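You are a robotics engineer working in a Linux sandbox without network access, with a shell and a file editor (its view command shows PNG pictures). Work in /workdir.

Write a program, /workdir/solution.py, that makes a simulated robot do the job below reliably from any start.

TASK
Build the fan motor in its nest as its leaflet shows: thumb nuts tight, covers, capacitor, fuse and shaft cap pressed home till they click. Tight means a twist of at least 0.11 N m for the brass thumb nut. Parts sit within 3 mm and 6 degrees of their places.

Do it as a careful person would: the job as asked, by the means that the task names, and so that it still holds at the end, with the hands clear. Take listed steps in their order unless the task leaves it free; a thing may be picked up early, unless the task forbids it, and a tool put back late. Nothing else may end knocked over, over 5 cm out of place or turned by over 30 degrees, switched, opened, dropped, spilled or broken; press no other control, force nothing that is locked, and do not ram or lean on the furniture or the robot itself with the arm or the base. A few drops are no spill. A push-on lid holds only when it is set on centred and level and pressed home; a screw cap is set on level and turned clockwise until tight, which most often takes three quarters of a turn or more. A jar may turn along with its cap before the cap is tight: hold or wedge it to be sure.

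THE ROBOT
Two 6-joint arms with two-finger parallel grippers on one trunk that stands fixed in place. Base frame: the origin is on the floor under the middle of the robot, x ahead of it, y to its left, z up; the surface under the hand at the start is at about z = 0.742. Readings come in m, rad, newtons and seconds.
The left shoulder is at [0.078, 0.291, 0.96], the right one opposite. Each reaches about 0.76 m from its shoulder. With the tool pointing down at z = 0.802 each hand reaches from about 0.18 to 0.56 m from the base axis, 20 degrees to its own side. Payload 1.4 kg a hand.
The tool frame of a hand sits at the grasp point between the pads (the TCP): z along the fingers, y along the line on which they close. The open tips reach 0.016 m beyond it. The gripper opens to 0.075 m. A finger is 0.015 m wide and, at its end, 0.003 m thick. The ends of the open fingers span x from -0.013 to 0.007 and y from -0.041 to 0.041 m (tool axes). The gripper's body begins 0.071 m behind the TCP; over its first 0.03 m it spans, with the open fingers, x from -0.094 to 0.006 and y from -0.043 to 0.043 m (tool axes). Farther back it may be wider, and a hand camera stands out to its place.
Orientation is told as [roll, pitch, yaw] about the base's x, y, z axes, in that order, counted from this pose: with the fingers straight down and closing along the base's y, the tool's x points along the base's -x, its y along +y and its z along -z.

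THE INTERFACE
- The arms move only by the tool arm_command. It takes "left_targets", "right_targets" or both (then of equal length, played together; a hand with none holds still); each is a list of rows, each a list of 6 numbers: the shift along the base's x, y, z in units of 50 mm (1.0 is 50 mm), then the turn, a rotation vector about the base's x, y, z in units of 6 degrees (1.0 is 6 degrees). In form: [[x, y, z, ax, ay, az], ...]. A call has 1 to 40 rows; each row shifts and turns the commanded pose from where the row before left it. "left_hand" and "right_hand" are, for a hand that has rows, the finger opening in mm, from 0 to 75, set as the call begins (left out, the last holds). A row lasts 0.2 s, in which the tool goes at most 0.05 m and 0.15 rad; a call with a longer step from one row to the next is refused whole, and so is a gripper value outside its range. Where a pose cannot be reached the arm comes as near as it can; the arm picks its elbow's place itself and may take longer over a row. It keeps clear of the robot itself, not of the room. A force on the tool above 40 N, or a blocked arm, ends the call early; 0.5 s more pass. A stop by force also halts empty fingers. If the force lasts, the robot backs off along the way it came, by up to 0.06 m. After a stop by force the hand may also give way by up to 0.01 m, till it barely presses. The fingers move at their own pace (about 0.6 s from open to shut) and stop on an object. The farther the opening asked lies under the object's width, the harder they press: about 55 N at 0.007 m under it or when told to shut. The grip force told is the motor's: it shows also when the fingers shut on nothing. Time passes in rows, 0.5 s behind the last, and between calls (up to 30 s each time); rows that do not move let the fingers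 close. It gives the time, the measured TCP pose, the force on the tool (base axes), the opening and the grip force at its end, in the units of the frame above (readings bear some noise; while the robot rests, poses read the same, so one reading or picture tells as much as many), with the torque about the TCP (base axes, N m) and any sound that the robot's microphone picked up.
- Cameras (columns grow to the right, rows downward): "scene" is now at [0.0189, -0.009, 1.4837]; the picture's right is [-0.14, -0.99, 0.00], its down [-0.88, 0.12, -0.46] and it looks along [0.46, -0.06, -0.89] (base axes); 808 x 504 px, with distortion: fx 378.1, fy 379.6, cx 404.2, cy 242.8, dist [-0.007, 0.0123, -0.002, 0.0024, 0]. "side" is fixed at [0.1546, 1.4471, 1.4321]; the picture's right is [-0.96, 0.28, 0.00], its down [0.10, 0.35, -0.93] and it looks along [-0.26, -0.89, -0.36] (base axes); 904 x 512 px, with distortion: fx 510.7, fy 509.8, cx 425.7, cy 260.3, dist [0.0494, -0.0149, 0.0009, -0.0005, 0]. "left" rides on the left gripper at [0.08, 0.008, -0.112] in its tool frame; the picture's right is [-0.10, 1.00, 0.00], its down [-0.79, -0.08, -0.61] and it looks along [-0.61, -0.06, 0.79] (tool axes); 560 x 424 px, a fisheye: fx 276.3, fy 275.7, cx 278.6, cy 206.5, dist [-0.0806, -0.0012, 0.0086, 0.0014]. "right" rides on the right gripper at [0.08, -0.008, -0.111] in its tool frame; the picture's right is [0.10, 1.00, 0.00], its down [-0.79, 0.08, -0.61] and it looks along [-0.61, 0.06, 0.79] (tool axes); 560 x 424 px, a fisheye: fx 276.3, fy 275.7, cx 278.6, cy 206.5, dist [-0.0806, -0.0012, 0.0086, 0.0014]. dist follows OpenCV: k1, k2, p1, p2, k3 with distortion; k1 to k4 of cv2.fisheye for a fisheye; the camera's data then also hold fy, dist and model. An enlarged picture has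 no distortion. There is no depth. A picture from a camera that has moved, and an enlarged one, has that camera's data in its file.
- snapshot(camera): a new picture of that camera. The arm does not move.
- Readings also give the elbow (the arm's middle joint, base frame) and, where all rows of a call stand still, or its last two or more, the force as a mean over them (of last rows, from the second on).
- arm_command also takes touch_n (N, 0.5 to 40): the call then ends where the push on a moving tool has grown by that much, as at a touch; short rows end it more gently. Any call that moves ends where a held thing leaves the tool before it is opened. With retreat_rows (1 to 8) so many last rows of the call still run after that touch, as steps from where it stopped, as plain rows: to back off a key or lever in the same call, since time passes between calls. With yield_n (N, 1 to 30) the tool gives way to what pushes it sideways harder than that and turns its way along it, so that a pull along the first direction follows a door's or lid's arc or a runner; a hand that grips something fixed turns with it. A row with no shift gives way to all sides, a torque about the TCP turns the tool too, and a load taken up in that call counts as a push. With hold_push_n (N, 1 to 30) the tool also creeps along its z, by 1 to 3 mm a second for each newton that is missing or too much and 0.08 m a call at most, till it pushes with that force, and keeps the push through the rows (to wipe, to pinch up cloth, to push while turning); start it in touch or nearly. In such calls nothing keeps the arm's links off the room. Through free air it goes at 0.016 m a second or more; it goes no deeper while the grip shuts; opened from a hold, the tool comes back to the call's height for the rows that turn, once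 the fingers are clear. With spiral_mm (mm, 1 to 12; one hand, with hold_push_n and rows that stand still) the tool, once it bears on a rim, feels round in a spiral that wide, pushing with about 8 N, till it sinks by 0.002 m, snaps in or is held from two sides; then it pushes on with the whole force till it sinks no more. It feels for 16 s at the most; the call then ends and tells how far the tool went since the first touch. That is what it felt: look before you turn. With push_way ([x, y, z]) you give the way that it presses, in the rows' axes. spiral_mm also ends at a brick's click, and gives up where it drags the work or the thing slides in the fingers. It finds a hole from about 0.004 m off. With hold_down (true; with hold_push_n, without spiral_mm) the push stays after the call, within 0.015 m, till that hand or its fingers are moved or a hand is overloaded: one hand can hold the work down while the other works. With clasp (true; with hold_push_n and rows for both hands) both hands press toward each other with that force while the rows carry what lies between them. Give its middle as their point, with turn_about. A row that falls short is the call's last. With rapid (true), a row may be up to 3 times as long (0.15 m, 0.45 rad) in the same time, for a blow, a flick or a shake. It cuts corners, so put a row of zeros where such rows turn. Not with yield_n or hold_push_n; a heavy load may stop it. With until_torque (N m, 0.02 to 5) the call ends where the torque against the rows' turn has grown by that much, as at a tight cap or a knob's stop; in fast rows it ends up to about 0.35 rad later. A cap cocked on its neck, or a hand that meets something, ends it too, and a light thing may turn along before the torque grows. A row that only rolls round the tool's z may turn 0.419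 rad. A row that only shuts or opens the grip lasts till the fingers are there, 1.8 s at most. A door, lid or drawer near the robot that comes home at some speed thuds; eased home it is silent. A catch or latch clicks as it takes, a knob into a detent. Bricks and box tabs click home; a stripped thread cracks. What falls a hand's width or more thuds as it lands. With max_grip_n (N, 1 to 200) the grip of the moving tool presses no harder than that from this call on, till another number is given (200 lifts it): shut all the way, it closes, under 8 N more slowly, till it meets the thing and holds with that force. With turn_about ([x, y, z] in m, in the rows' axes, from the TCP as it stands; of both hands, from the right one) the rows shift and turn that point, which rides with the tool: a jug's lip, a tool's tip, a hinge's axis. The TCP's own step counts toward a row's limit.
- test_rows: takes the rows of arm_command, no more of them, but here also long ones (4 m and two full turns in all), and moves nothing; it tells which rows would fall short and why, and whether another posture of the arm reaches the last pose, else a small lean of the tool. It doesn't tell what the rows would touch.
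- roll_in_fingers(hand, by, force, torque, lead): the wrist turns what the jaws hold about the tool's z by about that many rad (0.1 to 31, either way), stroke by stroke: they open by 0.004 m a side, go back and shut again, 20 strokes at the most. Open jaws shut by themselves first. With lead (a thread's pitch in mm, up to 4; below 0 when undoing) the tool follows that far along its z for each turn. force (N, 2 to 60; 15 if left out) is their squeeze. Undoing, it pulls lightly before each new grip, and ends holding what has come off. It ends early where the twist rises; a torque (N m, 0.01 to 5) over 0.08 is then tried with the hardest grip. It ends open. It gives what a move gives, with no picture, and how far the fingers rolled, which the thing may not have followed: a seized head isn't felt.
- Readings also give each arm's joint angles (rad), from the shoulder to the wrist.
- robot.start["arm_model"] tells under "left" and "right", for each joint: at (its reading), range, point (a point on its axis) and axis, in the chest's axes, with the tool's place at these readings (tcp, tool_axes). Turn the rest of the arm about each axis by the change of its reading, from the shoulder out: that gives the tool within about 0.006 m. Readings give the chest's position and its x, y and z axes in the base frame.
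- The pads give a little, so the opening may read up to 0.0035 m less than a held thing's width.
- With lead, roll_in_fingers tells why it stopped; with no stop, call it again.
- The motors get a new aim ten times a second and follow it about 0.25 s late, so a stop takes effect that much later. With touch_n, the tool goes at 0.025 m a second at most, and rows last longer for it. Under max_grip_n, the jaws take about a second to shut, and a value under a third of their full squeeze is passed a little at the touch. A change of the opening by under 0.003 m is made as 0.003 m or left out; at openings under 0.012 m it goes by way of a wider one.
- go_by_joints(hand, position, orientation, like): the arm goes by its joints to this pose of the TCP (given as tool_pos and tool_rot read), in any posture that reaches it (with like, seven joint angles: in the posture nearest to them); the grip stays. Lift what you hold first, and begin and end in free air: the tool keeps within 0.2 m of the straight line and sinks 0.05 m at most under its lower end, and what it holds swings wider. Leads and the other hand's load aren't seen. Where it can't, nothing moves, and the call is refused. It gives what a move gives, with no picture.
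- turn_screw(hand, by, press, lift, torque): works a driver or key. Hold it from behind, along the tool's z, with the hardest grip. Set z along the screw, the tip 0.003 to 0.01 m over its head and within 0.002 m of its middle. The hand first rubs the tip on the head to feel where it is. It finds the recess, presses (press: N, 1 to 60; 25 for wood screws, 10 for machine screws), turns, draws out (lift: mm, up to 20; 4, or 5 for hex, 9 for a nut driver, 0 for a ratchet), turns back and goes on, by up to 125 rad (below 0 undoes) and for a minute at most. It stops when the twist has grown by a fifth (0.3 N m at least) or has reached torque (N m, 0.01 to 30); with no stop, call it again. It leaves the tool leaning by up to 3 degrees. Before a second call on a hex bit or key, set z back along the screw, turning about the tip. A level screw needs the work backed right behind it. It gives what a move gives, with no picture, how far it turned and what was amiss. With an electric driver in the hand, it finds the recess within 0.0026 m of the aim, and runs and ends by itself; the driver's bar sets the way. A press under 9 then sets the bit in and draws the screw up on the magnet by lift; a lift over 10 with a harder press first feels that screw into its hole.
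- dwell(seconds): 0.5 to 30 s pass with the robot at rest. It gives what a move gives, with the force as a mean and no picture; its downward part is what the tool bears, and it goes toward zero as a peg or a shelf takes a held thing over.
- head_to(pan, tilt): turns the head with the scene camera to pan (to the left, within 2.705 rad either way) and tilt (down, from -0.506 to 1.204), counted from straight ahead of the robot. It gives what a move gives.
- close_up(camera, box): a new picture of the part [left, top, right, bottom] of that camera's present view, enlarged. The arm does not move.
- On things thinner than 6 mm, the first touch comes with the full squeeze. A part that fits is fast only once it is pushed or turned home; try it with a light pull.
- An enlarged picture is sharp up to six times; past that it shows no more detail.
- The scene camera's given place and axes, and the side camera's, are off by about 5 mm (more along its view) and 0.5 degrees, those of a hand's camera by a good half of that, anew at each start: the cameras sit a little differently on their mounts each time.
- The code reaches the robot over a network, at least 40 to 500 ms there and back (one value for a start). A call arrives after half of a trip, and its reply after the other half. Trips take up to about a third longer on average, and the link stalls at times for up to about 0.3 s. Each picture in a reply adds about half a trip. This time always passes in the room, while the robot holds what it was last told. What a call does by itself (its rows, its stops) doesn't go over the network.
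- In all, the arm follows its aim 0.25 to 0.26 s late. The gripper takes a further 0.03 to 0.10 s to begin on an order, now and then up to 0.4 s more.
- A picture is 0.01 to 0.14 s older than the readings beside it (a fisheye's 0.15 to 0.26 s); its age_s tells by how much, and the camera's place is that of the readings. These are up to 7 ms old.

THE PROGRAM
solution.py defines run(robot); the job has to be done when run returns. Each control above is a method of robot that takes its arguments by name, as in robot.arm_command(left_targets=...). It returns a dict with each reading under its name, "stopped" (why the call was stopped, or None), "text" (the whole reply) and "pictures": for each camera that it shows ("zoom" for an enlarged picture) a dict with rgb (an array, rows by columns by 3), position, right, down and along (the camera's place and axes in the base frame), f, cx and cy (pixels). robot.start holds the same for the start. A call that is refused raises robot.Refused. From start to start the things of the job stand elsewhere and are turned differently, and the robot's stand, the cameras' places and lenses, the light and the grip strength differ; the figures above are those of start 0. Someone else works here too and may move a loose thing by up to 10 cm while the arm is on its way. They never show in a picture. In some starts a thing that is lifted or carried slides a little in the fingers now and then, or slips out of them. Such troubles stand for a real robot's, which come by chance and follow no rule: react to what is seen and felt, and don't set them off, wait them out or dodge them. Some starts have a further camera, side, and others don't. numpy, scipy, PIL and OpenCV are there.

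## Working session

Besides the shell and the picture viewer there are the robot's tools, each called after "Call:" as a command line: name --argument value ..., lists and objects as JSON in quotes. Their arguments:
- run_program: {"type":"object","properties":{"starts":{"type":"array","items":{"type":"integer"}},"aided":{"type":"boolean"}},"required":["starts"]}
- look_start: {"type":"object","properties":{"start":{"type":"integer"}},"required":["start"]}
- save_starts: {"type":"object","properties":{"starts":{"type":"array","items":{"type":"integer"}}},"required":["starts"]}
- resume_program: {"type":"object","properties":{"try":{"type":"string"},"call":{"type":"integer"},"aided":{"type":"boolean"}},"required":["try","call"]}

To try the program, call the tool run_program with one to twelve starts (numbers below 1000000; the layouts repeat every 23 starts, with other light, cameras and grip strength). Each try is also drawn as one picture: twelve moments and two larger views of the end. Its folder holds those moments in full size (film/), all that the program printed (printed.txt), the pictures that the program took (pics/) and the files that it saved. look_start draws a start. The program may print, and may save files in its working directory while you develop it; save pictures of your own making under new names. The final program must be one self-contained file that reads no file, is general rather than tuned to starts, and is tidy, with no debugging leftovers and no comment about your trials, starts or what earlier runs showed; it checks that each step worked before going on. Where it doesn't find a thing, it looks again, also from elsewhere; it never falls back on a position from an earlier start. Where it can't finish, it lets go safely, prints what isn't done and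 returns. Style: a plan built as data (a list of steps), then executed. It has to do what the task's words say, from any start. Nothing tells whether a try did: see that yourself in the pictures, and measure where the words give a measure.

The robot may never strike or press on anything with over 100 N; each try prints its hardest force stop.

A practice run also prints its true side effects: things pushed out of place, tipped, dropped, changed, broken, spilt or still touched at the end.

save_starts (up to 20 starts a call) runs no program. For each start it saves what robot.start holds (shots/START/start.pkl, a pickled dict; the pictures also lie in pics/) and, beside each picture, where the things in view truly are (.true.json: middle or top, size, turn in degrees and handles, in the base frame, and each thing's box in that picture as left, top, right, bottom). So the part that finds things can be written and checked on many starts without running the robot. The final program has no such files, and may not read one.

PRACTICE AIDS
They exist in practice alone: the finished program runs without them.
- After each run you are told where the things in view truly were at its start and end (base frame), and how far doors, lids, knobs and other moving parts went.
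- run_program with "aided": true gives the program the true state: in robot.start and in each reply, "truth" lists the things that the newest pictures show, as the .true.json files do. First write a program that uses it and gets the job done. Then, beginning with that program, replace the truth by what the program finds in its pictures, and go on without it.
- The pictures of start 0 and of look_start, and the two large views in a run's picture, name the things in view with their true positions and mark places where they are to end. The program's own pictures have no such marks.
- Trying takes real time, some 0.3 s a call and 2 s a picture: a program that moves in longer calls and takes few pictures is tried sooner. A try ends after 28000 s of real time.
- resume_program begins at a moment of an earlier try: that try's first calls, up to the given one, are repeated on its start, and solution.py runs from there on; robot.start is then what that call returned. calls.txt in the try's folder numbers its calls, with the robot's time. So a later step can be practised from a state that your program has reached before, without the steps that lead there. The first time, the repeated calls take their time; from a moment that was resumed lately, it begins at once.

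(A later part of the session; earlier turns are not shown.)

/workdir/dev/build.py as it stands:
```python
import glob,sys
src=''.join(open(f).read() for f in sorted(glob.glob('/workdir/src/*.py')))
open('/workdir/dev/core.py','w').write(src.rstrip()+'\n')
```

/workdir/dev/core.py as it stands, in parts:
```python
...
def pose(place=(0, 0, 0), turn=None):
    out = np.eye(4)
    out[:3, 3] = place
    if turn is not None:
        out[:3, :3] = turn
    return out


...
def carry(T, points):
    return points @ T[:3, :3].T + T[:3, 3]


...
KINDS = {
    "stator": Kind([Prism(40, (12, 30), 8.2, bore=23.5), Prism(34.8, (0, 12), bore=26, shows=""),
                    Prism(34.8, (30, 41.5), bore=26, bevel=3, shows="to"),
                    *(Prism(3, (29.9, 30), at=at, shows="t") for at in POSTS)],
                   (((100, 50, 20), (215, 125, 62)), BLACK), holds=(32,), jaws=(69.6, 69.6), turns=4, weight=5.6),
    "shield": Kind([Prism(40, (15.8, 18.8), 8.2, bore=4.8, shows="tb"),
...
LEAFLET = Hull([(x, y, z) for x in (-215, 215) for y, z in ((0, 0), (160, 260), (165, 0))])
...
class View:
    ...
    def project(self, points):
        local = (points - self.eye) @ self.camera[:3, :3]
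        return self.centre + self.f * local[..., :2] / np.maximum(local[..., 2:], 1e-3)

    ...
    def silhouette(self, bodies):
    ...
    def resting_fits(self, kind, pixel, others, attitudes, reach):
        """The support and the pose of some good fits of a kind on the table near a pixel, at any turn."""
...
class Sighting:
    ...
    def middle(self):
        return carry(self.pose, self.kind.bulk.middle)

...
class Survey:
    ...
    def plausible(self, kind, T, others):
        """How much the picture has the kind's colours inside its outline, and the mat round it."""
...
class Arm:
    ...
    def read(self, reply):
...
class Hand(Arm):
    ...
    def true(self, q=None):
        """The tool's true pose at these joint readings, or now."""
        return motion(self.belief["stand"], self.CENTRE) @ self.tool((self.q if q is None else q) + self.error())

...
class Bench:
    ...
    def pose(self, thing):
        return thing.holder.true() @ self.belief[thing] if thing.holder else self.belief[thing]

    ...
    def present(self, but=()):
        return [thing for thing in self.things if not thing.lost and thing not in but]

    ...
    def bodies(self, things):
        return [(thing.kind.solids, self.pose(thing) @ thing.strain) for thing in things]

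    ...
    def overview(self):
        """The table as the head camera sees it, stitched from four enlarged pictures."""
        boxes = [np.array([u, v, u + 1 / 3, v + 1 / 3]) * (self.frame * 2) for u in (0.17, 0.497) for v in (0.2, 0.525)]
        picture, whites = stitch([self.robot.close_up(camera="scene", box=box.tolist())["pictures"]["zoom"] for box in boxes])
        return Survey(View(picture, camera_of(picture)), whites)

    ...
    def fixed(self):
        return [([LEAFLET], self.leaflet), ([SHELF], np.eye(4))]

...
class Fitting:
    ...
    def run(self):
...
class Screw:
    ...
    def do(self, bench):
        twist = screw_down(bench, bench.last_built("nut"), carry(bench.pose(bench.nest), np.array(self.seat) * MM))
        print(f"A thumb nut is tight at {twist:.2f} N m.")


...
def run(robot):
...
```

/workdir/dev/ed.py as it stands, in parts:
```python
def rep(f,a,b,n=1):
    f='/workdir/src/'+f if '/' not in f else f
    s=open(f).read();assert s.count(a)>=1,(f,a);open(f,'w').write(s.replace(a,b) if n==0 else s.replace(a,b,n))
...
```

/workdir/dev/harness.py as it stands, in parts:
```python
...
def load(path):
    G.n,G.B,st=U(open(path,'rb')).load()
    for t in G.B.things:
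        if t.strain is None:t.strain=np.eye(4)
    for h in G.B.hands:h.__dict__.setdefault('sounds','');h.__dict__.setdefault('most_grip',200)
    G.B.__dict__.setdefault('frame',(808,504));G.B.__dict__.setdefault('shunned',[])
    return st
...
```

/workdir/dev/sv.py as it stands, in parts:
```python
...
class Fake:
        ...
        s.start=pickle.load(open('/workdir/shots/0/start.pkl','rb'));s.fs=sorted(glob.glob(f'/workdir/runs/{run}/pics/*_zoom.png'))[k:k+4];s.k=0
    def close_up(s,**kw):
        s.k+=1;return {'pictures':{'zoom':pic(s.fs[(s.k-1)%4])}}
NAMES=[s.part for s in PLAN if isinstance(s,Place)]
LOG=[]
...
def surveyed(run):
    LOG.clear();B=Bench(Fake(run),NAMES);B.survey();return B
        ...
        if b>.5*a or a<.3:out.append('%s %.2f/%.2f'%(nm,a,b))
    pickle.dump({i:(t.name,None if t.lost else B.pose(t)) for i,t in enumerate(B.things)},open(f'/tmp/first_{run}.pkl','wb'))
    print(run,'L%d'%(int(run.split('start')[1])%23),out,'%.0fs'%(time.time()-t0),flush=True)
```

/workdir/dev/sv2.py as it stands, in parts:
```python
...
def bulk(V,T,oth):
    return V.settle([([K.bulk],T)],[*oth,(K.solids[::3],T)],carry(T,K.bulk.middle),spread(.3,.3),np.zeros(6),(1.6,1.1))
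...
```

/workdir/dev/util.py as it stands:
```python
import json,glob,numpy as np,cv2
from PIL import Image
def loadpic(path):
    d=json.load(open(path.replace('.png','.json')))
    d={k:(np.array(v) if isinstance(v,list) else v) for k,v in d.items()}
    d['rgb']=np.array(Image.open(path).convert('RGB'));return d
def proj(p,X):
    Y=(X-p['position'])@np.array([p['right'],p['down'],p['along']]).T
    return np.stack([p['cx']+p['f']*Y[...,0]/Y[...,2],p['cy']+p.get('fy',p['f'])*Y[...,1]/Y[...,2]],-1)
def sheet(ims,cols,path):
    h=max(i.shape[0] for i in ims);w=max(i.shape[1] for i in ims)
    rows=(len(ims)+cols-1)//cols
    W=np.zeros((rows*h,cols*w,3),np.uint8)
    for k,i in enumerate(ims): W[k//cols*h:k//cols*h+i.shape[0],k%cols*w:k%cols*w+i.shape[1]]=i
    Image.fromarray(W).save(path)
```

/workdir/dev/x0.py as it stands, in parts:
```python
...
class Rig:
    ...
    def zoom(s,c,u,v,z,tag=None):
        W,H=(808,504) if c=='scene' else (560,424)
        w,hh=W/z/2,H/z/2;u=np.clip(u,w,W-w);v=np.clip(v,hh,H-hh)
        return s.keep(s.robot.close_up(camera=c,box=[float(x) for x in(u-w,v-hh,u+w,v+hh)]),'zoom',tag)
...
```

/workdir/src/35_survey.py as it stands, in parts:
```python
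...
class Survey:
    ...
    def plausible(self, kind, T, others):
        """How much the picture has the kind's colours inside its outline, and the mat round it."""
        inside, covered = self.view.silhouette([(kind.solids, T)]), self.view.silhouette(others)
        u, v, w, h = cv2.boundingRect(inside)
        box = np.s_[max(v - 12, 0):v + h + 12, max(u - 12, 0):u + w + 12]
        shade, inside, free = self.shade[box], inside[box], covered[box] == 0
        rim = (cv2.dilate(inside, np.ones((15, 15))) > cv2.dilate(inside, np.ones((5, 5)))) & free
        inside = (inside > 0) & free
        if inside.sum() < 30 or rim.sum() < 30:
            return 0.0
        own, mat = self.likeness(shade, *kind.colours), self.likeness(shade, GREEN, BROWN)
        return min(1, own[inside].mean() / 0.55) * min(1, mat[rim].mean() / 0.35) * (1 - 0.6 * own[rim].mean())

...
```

```bash
cd /workdir/dev && python - <<'E'
import re
s=open('sv.py').read()
s=s.replace("""s.k=0
    def close_up(s,**kw):
        s.k+=1;""","""s.k=0
        s.old=None
        if run.startswith('start'):
            import p1;s.old=p1.Fake(int(run[5:]))
    def close_up(s,**kw):
        if s.old:return s.old.close_up(**kw)
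        s.k+=1;""")
s=s.replace("f'/tmp/first_{run}.pkl'","f'/tmp/{os.environ.get(\"TAG\",\"first\")}_{run}.pkl'")
open('sv.py','w').write(s)
E
cat > sv.sh <<'E'
cd /workdir/dev; R=($(ls ../runs | grep -E "^(${1:-056})") $(seq -f 'start%g' 0 19)); n=$((${#R[@]}/2)); (python sv.py ${R[@]:0:$n} > /tmp/o1 2>&1 & python sv.py ${R[@]:$n} > /tmp/o2 2>&1; wait); cat /tmp/o1 /tmp/o2
E
time bash sv.sh
```

```text
056_start185 L1 [] 17s
056_start187 L3 [] 14s
056_start188 L4 ['rotor 0.22/0.05', 'nut 0.20/0.01'] 14s
056_start190 L6 ['rotor 0.19/0.09'] 14s
056_start192 L8 ['nut 0.28/0.01'] 14s
056_start193 L9 [] 14s
056_start195 L11 [] 14s
056_start199 L15 [] 12s
056_start200 L16 ['stator 0.23/0.00', 'rotor 0.40/0.34', 'nut 0.28/0.00'] 13s
056_start202 L18 [] 13s
056_start203 L19 ['nut 0.29/0.00'] 12s
056_start205 L21 [] 14s
Traceback (most recent call last):
  File "/workdir/dev/sv.py", line 30, in <module>
    t0=time.time();B=surveyed(run);out=[]
                     ~~~~~~~~^^^^^
  File "/workdir/dev/sv.py", line 27, in surveyed
    LOG.clear();B=Bench(Fake(run),NAMES);B.survey();return B
                                         ~~~~~~~~^^
  File "/workdir/dev/core.py", line 1319, in survey
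    survey = self.overview()
  File "/workdir/dev/core.py", line 1314, in overview
    picture, whites = stitch([self.robot.close_up(camera="scene", box=box.tolist())["pictures"]["zoom"] for box in boxes])
                              ~~~~~~~~~~~~~~~~~~~^^^^^^^^^^^^^^^^^^^^^^^^^^^^^^^^^^
  File "/workdir/dev/sv.py", line 18, in close_up
    if s.old:return s.old.close_up(**kw)
                    ~~~~~~~~~~~~~~^^^^^^
  File "/workdir/dev/p1.py", line 9, in close_up
    def close_up(s,camera,box): s.k+=1;return {'pictures':{'zoom':s.tiles[s.k%4]}}
                                                                  ~~~~~~~^^^^^^^
IndexError: list index out of range
Traceback (most recent call last):
  File "/workdir/dev/sv.py", line 30, in <module>
    t0=time.time();B=surveyed(run);out=[]
                     ~~~~~~~~^^^^^
  File "/workdir/dev/sv.py", line 27, in surveyed
    LOG.clear();B=Bench(Fake(run),NAMES);B.survey();return B
                                         ~~~~~~~~^^
  File "/workdir/dev/core.py", line 1319, in survey
    survey = self.overview()
  File "/workdir/dev/core.py", line 1314, in overview
    picture, whites = stitch([self.robot.close_up(camera="scene", box=box.tolist())["pictures"]["zoom"] for box in boxes])
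                              ~~~~~~~~~~~~~~~~~~~^^^^^^^^^^^^^^^^^^^^^^^^^^^^^^^^^^
  File "/workdir/dev/sv.py", line 18, in close_up
    if s.old:return s.old.close_up(**kw)
                    ~~~~~~~~~~~~~~^^^^^^
  File "/workdir/dev/p1.py", line 9, in close_up
    def close_up(s,camera,box): s.k+=1;return {'pictures':{'zoom':s.tiles[s.k%4]}}
                                                                  ~~~~~~~^^^^^^^
IndexError: list index out of range
real	2m45.427s
user	2m44.987s
sys	0m0.390s
```

Call:
save_starts --starts '[140,143,146,150,151,152,154,155,157,158,159,160,161,163,166,168,171,173,174,175]'

```text
shots/140: start.pkl, pics/000_scene.true.json, pics/000_right.true.json, pics/000_left.true.json, pics/000_side.true.json
shots/143: start.pkl, pics/000_scene.true.json, pics/000_right.true.json, pics/000_left.true.json, pics/000_side.true.json
shots/146: start.pkl, pics/000_scene.true.json, pics/000_right.true.json, pics/000_left.true.json, pics/000_side.true.json
shots/150: start.pkl, pics/000_scene.true.json, pics/000_right.true.json, pics/000_left.true.json, pics/000_side.true.json
shots/151: start.pkl, pics/000_scene.true.json, pics/000_right.true.json, pics/000_left.true.json, pics/000_side.true.json
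shots/152: start.pkl, pics/000_scene.true.json, pics/000_right.true.json, pics/000_left.true.json, pics/000_side.true.json
shots/154: start.pkl, pics/000_scene.true.json, pics/000_right.true.json, pics/000_left.true.json, pics/000_side.true.json
shots/155: start.pkl, pics/000_scene.true.json, pics/000_right.true.json, pics/000_left.true.json, pics/000_side.true.json
shots/157: start.pkl, pics/000_scene.true.json, pics/000_right.true.json, pics/000_left.true.json, pics/000_side.true.json
shots/158: start.pkl, pics/000_scene.true.json, pics/000_right.true.json, pics/000_left.true.json, pics/000_side.true.json
shots/159: start.pkl, pics/000_scene.true.json, pics/000_right.true.json, pics/000_left.true.json, pics/000_side.true.json
shots/160: start.pkl, pics/000_scene.true.json, pics/000_right.true.json, pics/000_left.true.json, pics/000_side.true.json
shots/161: start.pkl, pics/000_scene.true.json, pics/000_right.true.json, pics/000_left.true.json, pics/000_side.true.json
shots/163: start.pkl, pics/000_scene.true.json, pics/000_right.true.json, pics/000_left.true.json, pics/000_side.true.json
shots/166: start.pkl, pics/000_scene.true.json, pics/000_right.true.json, pics/000_left.true.json, pics/000_side.true.json
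shots/168: start.pkl, pics/000_scene.true.json, pics/000_right.true.json, pics/000_left.true.json, pics/000_side.true.json
shots/171: start.pkl, pics/000_scene.true.json, pics/000_right.true.json, pics/000_left.true.json, pics/000_side.true.json
shots/173: start.pkl, pics/000_scene.true.json, pics/000_right.true.json, pics/000_left.true.json, pics/000_side.true.json
shots/174: start.pkl, pics/000_scene.true.json, pics/000_right.true.json, pics/000_left.true.json, pics/000_side.true.json
shots/175: start.pkl, pics/000_scene.true.json, pics/000_right.true.json, pics/000_left.true.json, pics/000_side.true.json
```

Call:
save_starts --starts '[180,181,182,183,120,122,123,125,126,127,129,130,131,132,133,134,69,70,71,72]'

```text
shots/180: start.pkl, pics/000_scene.true.json, pics/000_right.true.json, pics/000_left.true.json, pics/000_side.true.json
shots/181: start.pkl, pics/000_scene.true.json, pics/000_right.true.json, pics/000_left.true.json, pics/000_side.true.json
shots/182: start.pkl, pics/000_scene.true.json, pics/000_right.true.json, pics/000_left.true.json, pics/000_side.true.json
shots/183: start.pkl, pics/000_scene.true.json, pics/000_right.true.json, pics/000_left.true.json, pics/000_side.true.json
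shots/120: start.pkl, pics/000_scene.true.json, pics/000_right.true.json, pics/000_left.true.json, pics/000_side.true.json
shots/122: start.pkl, pics/000_scene.true.json, pics/000_right.true.json, pics/000_left.true.json, pics/000_side.true.json
shots/123: start.pkl, pics/000_scene.true.json, pics/000_right.true.json, pics/000_left.true.json, pics/000_side.true.json
shots/125: start.pkl, pics/000_scene.true.json, pics/000_right.true.json, pics/000_left.true.json, pics/000_side.true.json
shots/126: start.pkl, pics/000_scene.true.json, pics/000_right.true.json, pics/000_left.true.json, pics/000_side.true.json
shots/127: start.pkl, pics/000_scene.true.json, pics/000_right.true.json, pics/000_left.true.json, pics/000_side.true.json
shots/129: start.pkl, pics/000_scene.true.json, pics/000_right.true.json, pics/000_left.true.json, pics/000_side.true.json
shots/130: start.pkl, pics/000_scene.true.json, pics/000_right.true.json, pics/000_left.true.json, pics/000_side.true.json
shots/131: start.pkl, pics/000_scene.true.json, pics/000_right.true.json, pics/000_left.true.json, pics/000_side.true.json
shots/132: start.pkl, pics/000_scene.true.json, pics/000_right.true.json, pics/000_left.true.json, pics/000_side.true.json
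shots/133: start.pkl, pics/000_scene.true.json, pics/000_right.true.json, pics/000_left.true.json, pics/000_side.true.json
shots/134: start.pkl, pics/000_scene.true.json, pics/000_right.true.json, pics/000_left.true.json, pics/000_side.true.json
shots/69: start.pkl, pics/000_scene.true.json, pics/000_right.true.json, pics/000_left.true.json, pics/000_side.true.json
shots/70: start.pkl, pics/000_scene.true.json, pics/000_right.true.json, pics/000_left.true.json, pics/000_side.true.json
shots/71: start.pkl, pics/000_scene.true.json, pics/000_right.true.json, pics/000_left.true.json, pics/000_side.true.json
shots/72: start.pkl, pics/000_scene.true.json, pics/000_right.true.json, pics/000_left.true.json, pics/000_side.true.json
```

```bash
cd /workdir && python - <<'E'
import json,cv2,numpy as np,glob
for s in(185,187,200):
    r=f'runs/056_start{s}/pics/';d=json.load(open(r+'000_scene.json'));H,W=cv2.imread(r+'000_scene.png').shape[:2];print(d,W,H)
    K=np.array([[d['f'],0,d['cx']],[0,d['fy'],d['cy']],[0,0,1]])
    for f,(u,v) in zip(sorted(glob.glob(r+'*zoom.json'))[:4],[(u,v) for u in (0.17,0.497) for v in (0.2,0.525)]):
        b=np.array([u,v,u+1/3,v+1/3])*[W,H,W,H];p=cv2.undistortPoints(b[[0,1,2,3,0,3,2,1]].reshape(-1,1,2),K,np.array(d['dist'])).reshape(-1,2)
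        z=json.load(open(f));lo,hi=p.min(0),p.max(0);F=W/(hi-lo)[0];print(z['f'],z['cx'],z['cy'],z['position'],'|',F.round(1),(-lo*F).round(1))
E
```

```text
{'position': [0.0024, -0.0568, 1.4934], 'right': [-0.7613, -0.6484, 0.0], 'down': [-0.528, 0.62, -0.5804], 'along': [0.3763, -0.4419, -0.8143], 'f': 338.0, 'cx': 404.2, 'cy': 242.8, 'fy': 339.3, 'dist': [-0.007, 0.0123, -0.002, 0.0024, 0], 'model': 'radial', 'age_s': 0.033} 808 504
1008.6 800.4 424.8 [0.0023, -0.0568, 1.4934] | 1008.5 [800.6 421.3]
1008.2 800.4 -63.1 [0.0024, -0.0568, 1.4934] | 1008.5 [800.6 -64.8]
1019.3 8.2 426.7 [0.0024, -0.0568, 1.4934] | 1019.3 [  8.3 425.9]
1018.1 8.8 -65.5 [0.0024, -0.0568, 1.4934] | 1018.8 [  8.7 -65.5]
{'position': [0.021, -0.0379, 1.4962], 'right': [-0.4923, -0.8704, 0.0], 'down': [-0.6895, 0.39, -0.6103], 'along': [0.5312, -0.3005, -0.7922], 'f': 314.2, 'cx': 404.2, 'cy': 242.8, 'fy': 315.4, 'dist': [-0.007, 0.0123, -0.002, 0.0024, 0], 'model': 'radial', 'age_s': 0.031} 808 504
937.9 800.4 424.7 [0.021, -0.0379, 1.4962] | 937.9 [800.6 421.5]
937.9 800.4 -63.3 [0.021, -0.0379, 1.4962] | 938.0 [800.6 -64.9]
948.8 8.2 426.7 [0.021, -0.0379, 1.4962] | 948.7 [  8.4 426.4]
946.0 9.6 -65.5 [0.021, -0.0379, 1.4962] | 948.2 [  8.8 -65.6]
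{'position': [0.0186, -0.0136, 1.4842], 'right': [-0.2056, -0.9786, 0.0], 'down': [-0.8636, 0.1814, -0.4704], 'along': [0.4604, -0.0967, -0.8824], 'f': 406.0, 'cx': 404.2, 'cy': 242.8, 'fy': 407.6, 'dist': [-0.007, 0.0123, -0.002, 0.0024, 0], 'model': 'radial', 'age_s': 0.041} 808 504
1211.4 800.4 424.8 [0.0186, -0.0136, 1.4842] | 1211.1 [800.6 421.4]
1210.2 800.4 -62.9 [0.0186, -0.0136, 1.4842] | 1209.9 [800.6 -64.7]
1221.9 8.2 426.3 [0.0186, -0.0136, 1.4842] | 1222.0 [  8.2 425.1]
1221.5 8.5 -64.9 [0.0186, -0.0136, 1.4842] | 1221.5 [  8.6 -65.4]
```

```bash
cd /workdir/dev && grep -n "^NM\|^def truth" -A3 util.py p1.py | head -20; python - <<'E'
s=open('sv.py').read()
s=s.replace("""        if run.startswith('start'):
            import p1;s.old=p1.Fake(int(run[5:]))""","""        if not s.fs:
            d=json.load(open('/workdir/shots/%s/pics/000_scene.json'%run.split('start')[1]))
            s.old=dict(d,f=d['f']*2.984,cx=800.4,cy=424.8,rgb=cv2.imread(f'/workdir/runs/{run}/over_6.png')[...,::-1].copy())""")
s=s.replace("return s.old.close_up(**kw)","return {'pictures':{'zoom':s.old}}")
s=s.replace("""    pickle.dump({i""","""    L=int(run.split('start')[1])%23;TR=json.load(open('/workdir/shots/%d/pics/000_scene.true.json'%(L if L<20 else L+161)));TR=TR['things'] if isinstance(TR,dict) else TR
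    for t in B.present([B.nest]):
        d=[np.linalg.norm(carry(B.pose(t),t.kind.middle)-x['centre']) for x in TR if t.name.split()[0] in x['name'] and t.name.split()[-1] in x['name']]
        if d and min(d)>.035:out.append(t.name+' OFF %.0f'%(min(d)*1e3))
    pickle.dump({i""")
open('sv.py','w').write(s)
E
head -c 400 ../shots/181/pics/000_scene.true.json
cat > sv.sh <<'E'
cd /workdir/dev; R=($(ls ../runs | grep -E "^(${1:-056})")); n=$((${#R[@]}/2)); (python sv.py ${R[@]:0:$n} > /tmp/o1 2>&1 & python sv.py ${R[@]:$n} > /tmp/o2 2>&1; wait); cat /tmp/o1 /tmp/o2
E
python - <<'E'
from ed import *
rep('35_survey.py','''        """How much the picture has the kind's colours inside its outline, and the mat round it."""
        inside, covered = self.view.silhouette([(kind.solids, T)]), self.view.silhouette(others)
''','''        """How much the picture has the kind's colours inside its outline and the mat round it; the leaflet's print proves little."""
        inside, covered = self.view.silhouette([(kind.solids, T)]), self.view.silhouette(others)
        printed = (inside & self.view.silhouette([body for body in others if LEAFLET in body[0]])).sum() / max(inside.sum(), 1)
''')
rep('35_survey.py','''        return min(1, own[inside].mean() / 0.55) * min(1, mat[rim].mean() / 0.35) * (1 - 0.6 * own[rim].mean())''','''        shares = own[inside].mean() / 0.55, mat[rim].mean() / 0.35, 1 - 0.6 * own[rim].mean(), (1 - printed) / 0.6
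        return np.minimum(shares, 1).prod()''')
E
python build.py; grep -n "^class \|^@dataclass" ../src/10_solids.py; export OMP_NUM_THREADS=1; time bash sv.sh '056|047|040'
```

```text
{"time_s": 0.0, "things": [{"name": "stator", "centre": [0.457, 0.224, 0.763], "size": [0.08, 0.08, 0.042], "yaw": -142.0, "tilt": 0, "foot_top_z": [0.742, 0.784], "box": [306, 209, 346, 247]}, {"name": "rotor", "centre": [0.645, -0.313, 0.765], "size": [0.045, 0.045, 0.135], "yaw": 21.0, "tilt": 90, "foot_top_z": [0.733, 0.796], "box": [537, 171, 546, 175]}, {"name": "front motor shield", "centre4:class Hull:
51:class Prism(Hull):
134:class Wire(Hull):
040_start140 L2 [] 22s
040_start143 L5 ['bush LOST'] 17s
040_start146 L8 ['nut 0.29/0.05'] 13s
040_start150 L12 ['rotor LOST', 'rotor 0.00/0.06', 'nut LOST'] 16s
040_start151 L13 [] 12s
040_start152 L14 [] 15s
040_start154 L16 ['stator 0.28/0.00', 'shaft cap 0.26/0.00'] 11s
040_start155 L17 [] 12s
040_start157 L19 [] 12s
040_start158 L20 [] 12s
040_start159 L21 ['nut 0.23/0.02'] 13s
040_start160 L22 ['stator 0.27/0.00', 'nut 0.28/0.07'] 15s
047_start161 L0 [] 12s
047_start163 L2 ['shaft cap 0.25/0.00', 'bush 0.25/0.01'] 22s
047_start166 L5 [] 15s
047_start168 L7 ['stator 0.26/0.00', 'nut 0.27/0.05'] 12s
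047_start171 L10 ['stator 0.21/0.00', 'bush 0.20/0.00'] 12s
047_start173 L12 ['nut LOST'] 13s
047_start174 L13 ['stator 0.23/0.00', 'nut 0.30/0.00'] 13s
047_start175 L14 [] 12s
047_start180 L19 ['nut 0.29/0.04'] 12s
047_start181 L20 ['rotor 0.24/0.07'] 13s
047_start182 L21 ['shaft cap 0.28/0.05'] 15s
047_start183 L22 ['stator 0.25/0.00', 'fuse 0.29/0.00', 'nut 0.19/0.07', 'bush 0.29/0.05'] 16s
056_start185 L1 [] 15s
056_start187 L3 [] 12s
056_start188 L4 ['rotor 0.22/0.05', 'nut 0.20/0.01'] 12s
056_start190 L6 ['rotor 0.19/0.09'] 12s
056_start192 L8 ['nut 0.28/0.01'] 12s
056_start193 L9 [] 12s
056_start195 L11 [] 13s
056_start199 L15 [] 11s
056_start200 L16 ['stator 0.23/0.00', 'rotor 0.40/0.20', 'nut 0.28/0.00'] 11s
056_start202 L18 [] 12s
056_start203 L19 ['nut 0.29/0.00'] 12s
056_start205 L21 [] 14s
real	4m16.913s
user	8m2.432s
sys	0m1.183s
```

```bash
cd /workdir && grep -m1 SURVEY runs/040_start143/log.txt runs/040_start150/log.txt runs/047_start173/log.txt; cd /tmp && python - <<'E'
import sys;sys.path.insert(0,'/workdir/dev')
from sv import *
K=KINDS['rotor'];ims=[]
for run in('056_start187','036_start72','040_start150','047_start173'):
    B=surveyed(run);S=B.overview();V=S.view
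    print(run,[('%.2f'%r.score,r.middle[:2].round(2).tolist(),int(r.pose[2,2]>.7)) for r in sorted([r for r in LOG if r.kind is K],key=lambda r:-r.score)[:3]])
    oth=B.bodies([B.nest])+B.fixed()
    t=[t for t in B.present() if t.kind is K]
    if t:print([('%.2f'%(s*s*S.plausible(K,T,oth)),int(T[2,2]>.7)) for s,T in V.resting_fits(K,V.project(carry(B.pose(t[0]),K.bulk.middle)),oth,(0,1),.007+.6*K.bulk.half.min())])
E
cd /workdir; for s in 185 188 190 192 193 195 199 200 202 203 205; do echo "== $s"; grep -E "Trouble|STOPPED|thud|tight|no click|OTHERWISE" runs/056_start$s/log.txt | sed -E 's/^([0-9]+) [0-9]+s +(PRINT )?/\1 /; s/A thumb nut is tight at/T/; s/ N m\.//' | cut -c1-90 | tr '\n' ';'; echo; done
```

```text
runs/040_start143/log.txt:6 7s SURVEY lost ['bush']
runs/040_start150/log.txt:6 6s SURVEY lost ['rotor', 'nut']
runs/047_start173/log.txt:6 7s SURVEY lost ['nut']
056_start187 [('0.53', [0.61, -0.01], 1), ('0.15', [0.43, -0.19], 0), ('0.14', [0.4, -0.19], 0)]
[('0.54', 1), ('0.27', 0), ('0.25', 0), ('0.27', 0)]
036_start72 [('0.57', [0.61, -0.01], 1), ('0.12', [0.4, -0.19], 0), ('0.07', [0.43, -0.19], 0)]
[('0.58', 1), ('0.12', 0), ('0.12', 0), ('0.10', 0)]
040_start150 [('0.06', [0.29, -0.12], 0), ('0.06', [0.48, 0.22], 0), ('0.05', [0.64, -0.23], 0)]
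047_start173 [('0.50', [0.76, -0.16], 1), ('0.05', [0.37, -0.11], 0), ('0.05', [0.61, -0.23], 0)]
[('0.50', 1), ('0.17', 0), ('0.13', 0), ('0.17', 0)]
== 185
222 STOPPED stopped in row 2 (right hand): the held thing left the tool; the commanded pos;324 OTHERWISE shaft cap at [293.9 158.4   7.2] tilt [  7.6 -56.8] yaw -82.0;475 ==== STEP 21 screw the thumb nut tight;595 T 0.21;622 ==== STEP 23 screw the thumb nut tight;793 T 0.21;827 ==== STEP 25 screw the thumb nut tight;928 T 0.18;952 ==== STEP 27 screw the thumb nut tight;1026 T 0.24;1076 STOPPED stopped in row 4 (right hand): the held thing left the tool; the commanded po;1118 OTHERWISE shaft cap at [ 102.9 -146.4    7.1] tilt [ 35.2 -45.2] yaw -51.2;
== 188
349 Trouble: the fingers did not close on the shaft cap;364 STOPPED stopped in row 9 (right hand): the held thing left the tool; the commanded pos;365 Trouble: stopped in row 9 (right hand): the held thing left the tool; the commanded po;429 Trouble: the rotor does not go down;508 STOPPED stopped in row 7 (right hand): the held thing left the tool; the commanded pos;509 Trouble: stopped in row 7 (right hand): the held thing left the tool; the commanded po;561 ==== STEP 21 screw the thumb nut tight;648 T 0.25;670 ==== STEP 23 screw the thumb nut tight;759 T 0.25;792 ==== STEP 25 screw the thumb nut tight;873 T 0.18;898 ==== STEP 27 screw the thumb nut tight;973 T 0.17;1043 STOPPED stopped in row 2 (right hand): the held thing left the tool; the commanded po;1109 STOPPED stopped in row 9 (right hand): the held thing left the tool; the commanded po;1109 TEXT heard: thud;1110 Trouble: stopped in row 9 (right hand): the held thing left the tool; the commanded p;1120 OTHERWISE shaft cap at [-39.4 140.6   7.1] tilt [ 53.8 -19.6] yaw -18.8;
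== 190
247 STOPPED stopped in row 2 (left hand): the held thing left the tool; the commanded pose;268 Trouble: the black cover is not where it was;503 ==== STEP 21 screw the thumb nut tight;586 T 0.22;613 ==== STEP 23 screw the thumb nut tight;693 T 0.26;718 ==== STEP 25 screw the thumb nut tight;790 T 0.19;814 ==== STEP 27 screw the thumb nut tight;963 T 0.30;1000 STOPPED stopped in row 2 (left hand): the held thing left the tool; the commanded pos;1053 OTHERWISE shaft cap at [142.9 104.4   7.2] tilt [-57.3  -2.2] yaw -177.7;
== 192
402 OTHERWISE shaft cap at [ 6.  88.7  7.4] tilt [-25.9  51.1] yaw -62.5;584 ==== STEP 21 screw the thumb nut tight;747 T 0.26;771 ==== STEP 23 screw the thumb nut tight;921 T 0.23;947 ==== STEP 25 screw the thumb nut tight;1042 T 0.20;1081 ==== STEP 27 screw the thumb nut tight;1170 T 0.24;
== 193
71 Trouble: something is in the way where the fuse was to be set down;261 STOPPED stopped in row 2 (left hand): the held thing left the tool; the commanded pose;519 ==== STEP 21 screw the thumb nut tight;657 T 0.22;688 ==== STEP 23 screw the thumb nut tight;769 T 0.23;798 ==== STEP 25 screw the thumb nut tight;874 T 0.25;900 ==== STEP 27 screw the thumb nut tight;988 T 0.26;1027 STOPPED stopped in row 2 (left hand): the held thing left the tool; the commanded pos;1087 OTHERWISE shaft cap at [-101.6   -0.3    7.3] tilt [-37.9 -42.9] yaw 49.0;
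== 195
473 ==== STEP 21 screw the thumb nut tight;596 T 0.21;622 ==== STEP 23 screw the thumb nut tight;753 T 0.22;778 ==== STEP 25 screw the thumb nut tight;852 T 0.17;874 ==== STEP 27 screw the thumb nut tight;954 T 0.20;1083 STOPPED stopped in row 3 (right hand): the arm was blocked; the commanded pose is now;
== 199
263 STOPPED stopped in row 2 (left hand): the held thing left the tool; the commanded pose;504 ==== STEP 21 screw the thumb nut tight;639 T 0.19;674 ==== STEP 23 screw the thumb nut tight;802 T 0.20;830 ==== STEP 25 screw the thumb nut tight;906 T 0.20;932 ==== STEP 27 screw the thumb nut tight;1003 T 0.25;1041 STOPPED stopped in row 2 (right hand): the held thing left the tool; the commanded po;1109 OTHERWISE shaft cap at [  -6.  -191.3    7.1] tilt [  9.2 -56.5] yaw -81.3;
== 200
32 OTHERWISE fuse at [ 178.3 -187.5    8.4] tilt [55.7 13.4] yaw -78.0;202 STOPPED stopped in row 2 (left hand): the held thing left the tool; the commanded pose;240 Trouble: the fingers did not close on the black cover;529 ==== STEP 21 screw the thumb nut tight;901 T 0.16;926 ==== STEP 23 screw the thumb nut tight;1012 T 0.17;1035 ==== STEP 25 screw the thumb nut tight;1115 T 0.20;1141 ==== STEP 27 screw the thumb nut tight;1236 T 0.17;1273 STOPPED stopped in row 2 (right hand): the held thing left the tool; the commanded po;1327 OTHERWISE shaft cap at [ -55.  -166.9    7.1] tilt [51.8 24.4] yaw 25.3;1350 STOPPED stopped in row 3 (right hand): the arm was blocked; the commanded pose is now;
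== 202
709 ==== STEP 21 screw the thumb nut tight;879 T 0.25;901 ==== STEP 23 screw the thumb nut tight;1033 T 0.28;1063 ==== STEP 25 screw the thumb nut tight;1145 T 0.24;1171 ==== STEP 27 screw the thumb nut tight;1269 T 0.21;1376 OTHERWISE shaft cap at [258.2  14.5   7.6] tilt [ 8.9 56.6] yaw -99.3;1419 STOPPED stopped in row 3 (right hand): the arm was blocked; the commanded pose is now;
== 203
277 STOPPED stopped in row 1 (left hand): the held thing left the tool; the commanded pose;462 Trouble: the rotor does not go down;598 ==== STEP 21 screw the thumb nut tight;931 T 0.29;958 ==== STEP 23 screw the thumb nut tight;1053 T 0.31;1078 ==== STEP 25 screw the thumb nut tight;1147 T 0.29;1175 ==== STEP 27 screw the thumb nut tight;1277 T 0.23;1320 STOPPED stopped in row 2 (left hand): the held thing left the tool; the commanded pos;1373 OTHERWISE shaft cap at [ 55.8 -92.4   7.3] tilt [-50.9 -26.3] yaw -152.6;1402 STOPPED stopped in row 3 (right hand): the arm was blocked; the commanded pose is now;
== 205
64 Trouble: the fingers did not close on the fuse;280 STOPPED stopped in row 2 (left hand): the held thing left the tool; the commanded pose;390 STOPPED stopped in row 21 (left hand): the held thing left the tool; the commanded pos;390 TEXT heard: thud;391 Trouble: stopped in row 21 (left hand): the held thing left the tool; the commanded po;546 ==== STEP 21 screw the thumb nut tight;679 T 0.30;705 ==== STEP 23 screw the thumb nut tight;803 T 0.28;823 ==== STEP 25 screw the thumb nut tight;891 T 0.24;920 ==== STEP 27 screw the thumb nut tight;1048 T 0.32;1051 OTHERWISE bush at [ 142.8 -224.4    2.1] tilt [  0.4 -14.8] yaw 43.0;1061 Trouble: the fingers do not get down to the bush;1112 STOPPED stopped in row 2 (left hand): the held thing left the tool; the commanded pos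;1169 OTHERWISE shaft cap at [-170.5  -26.7   24.3] tilt [1.8 0.7] yaw 45.0;
```

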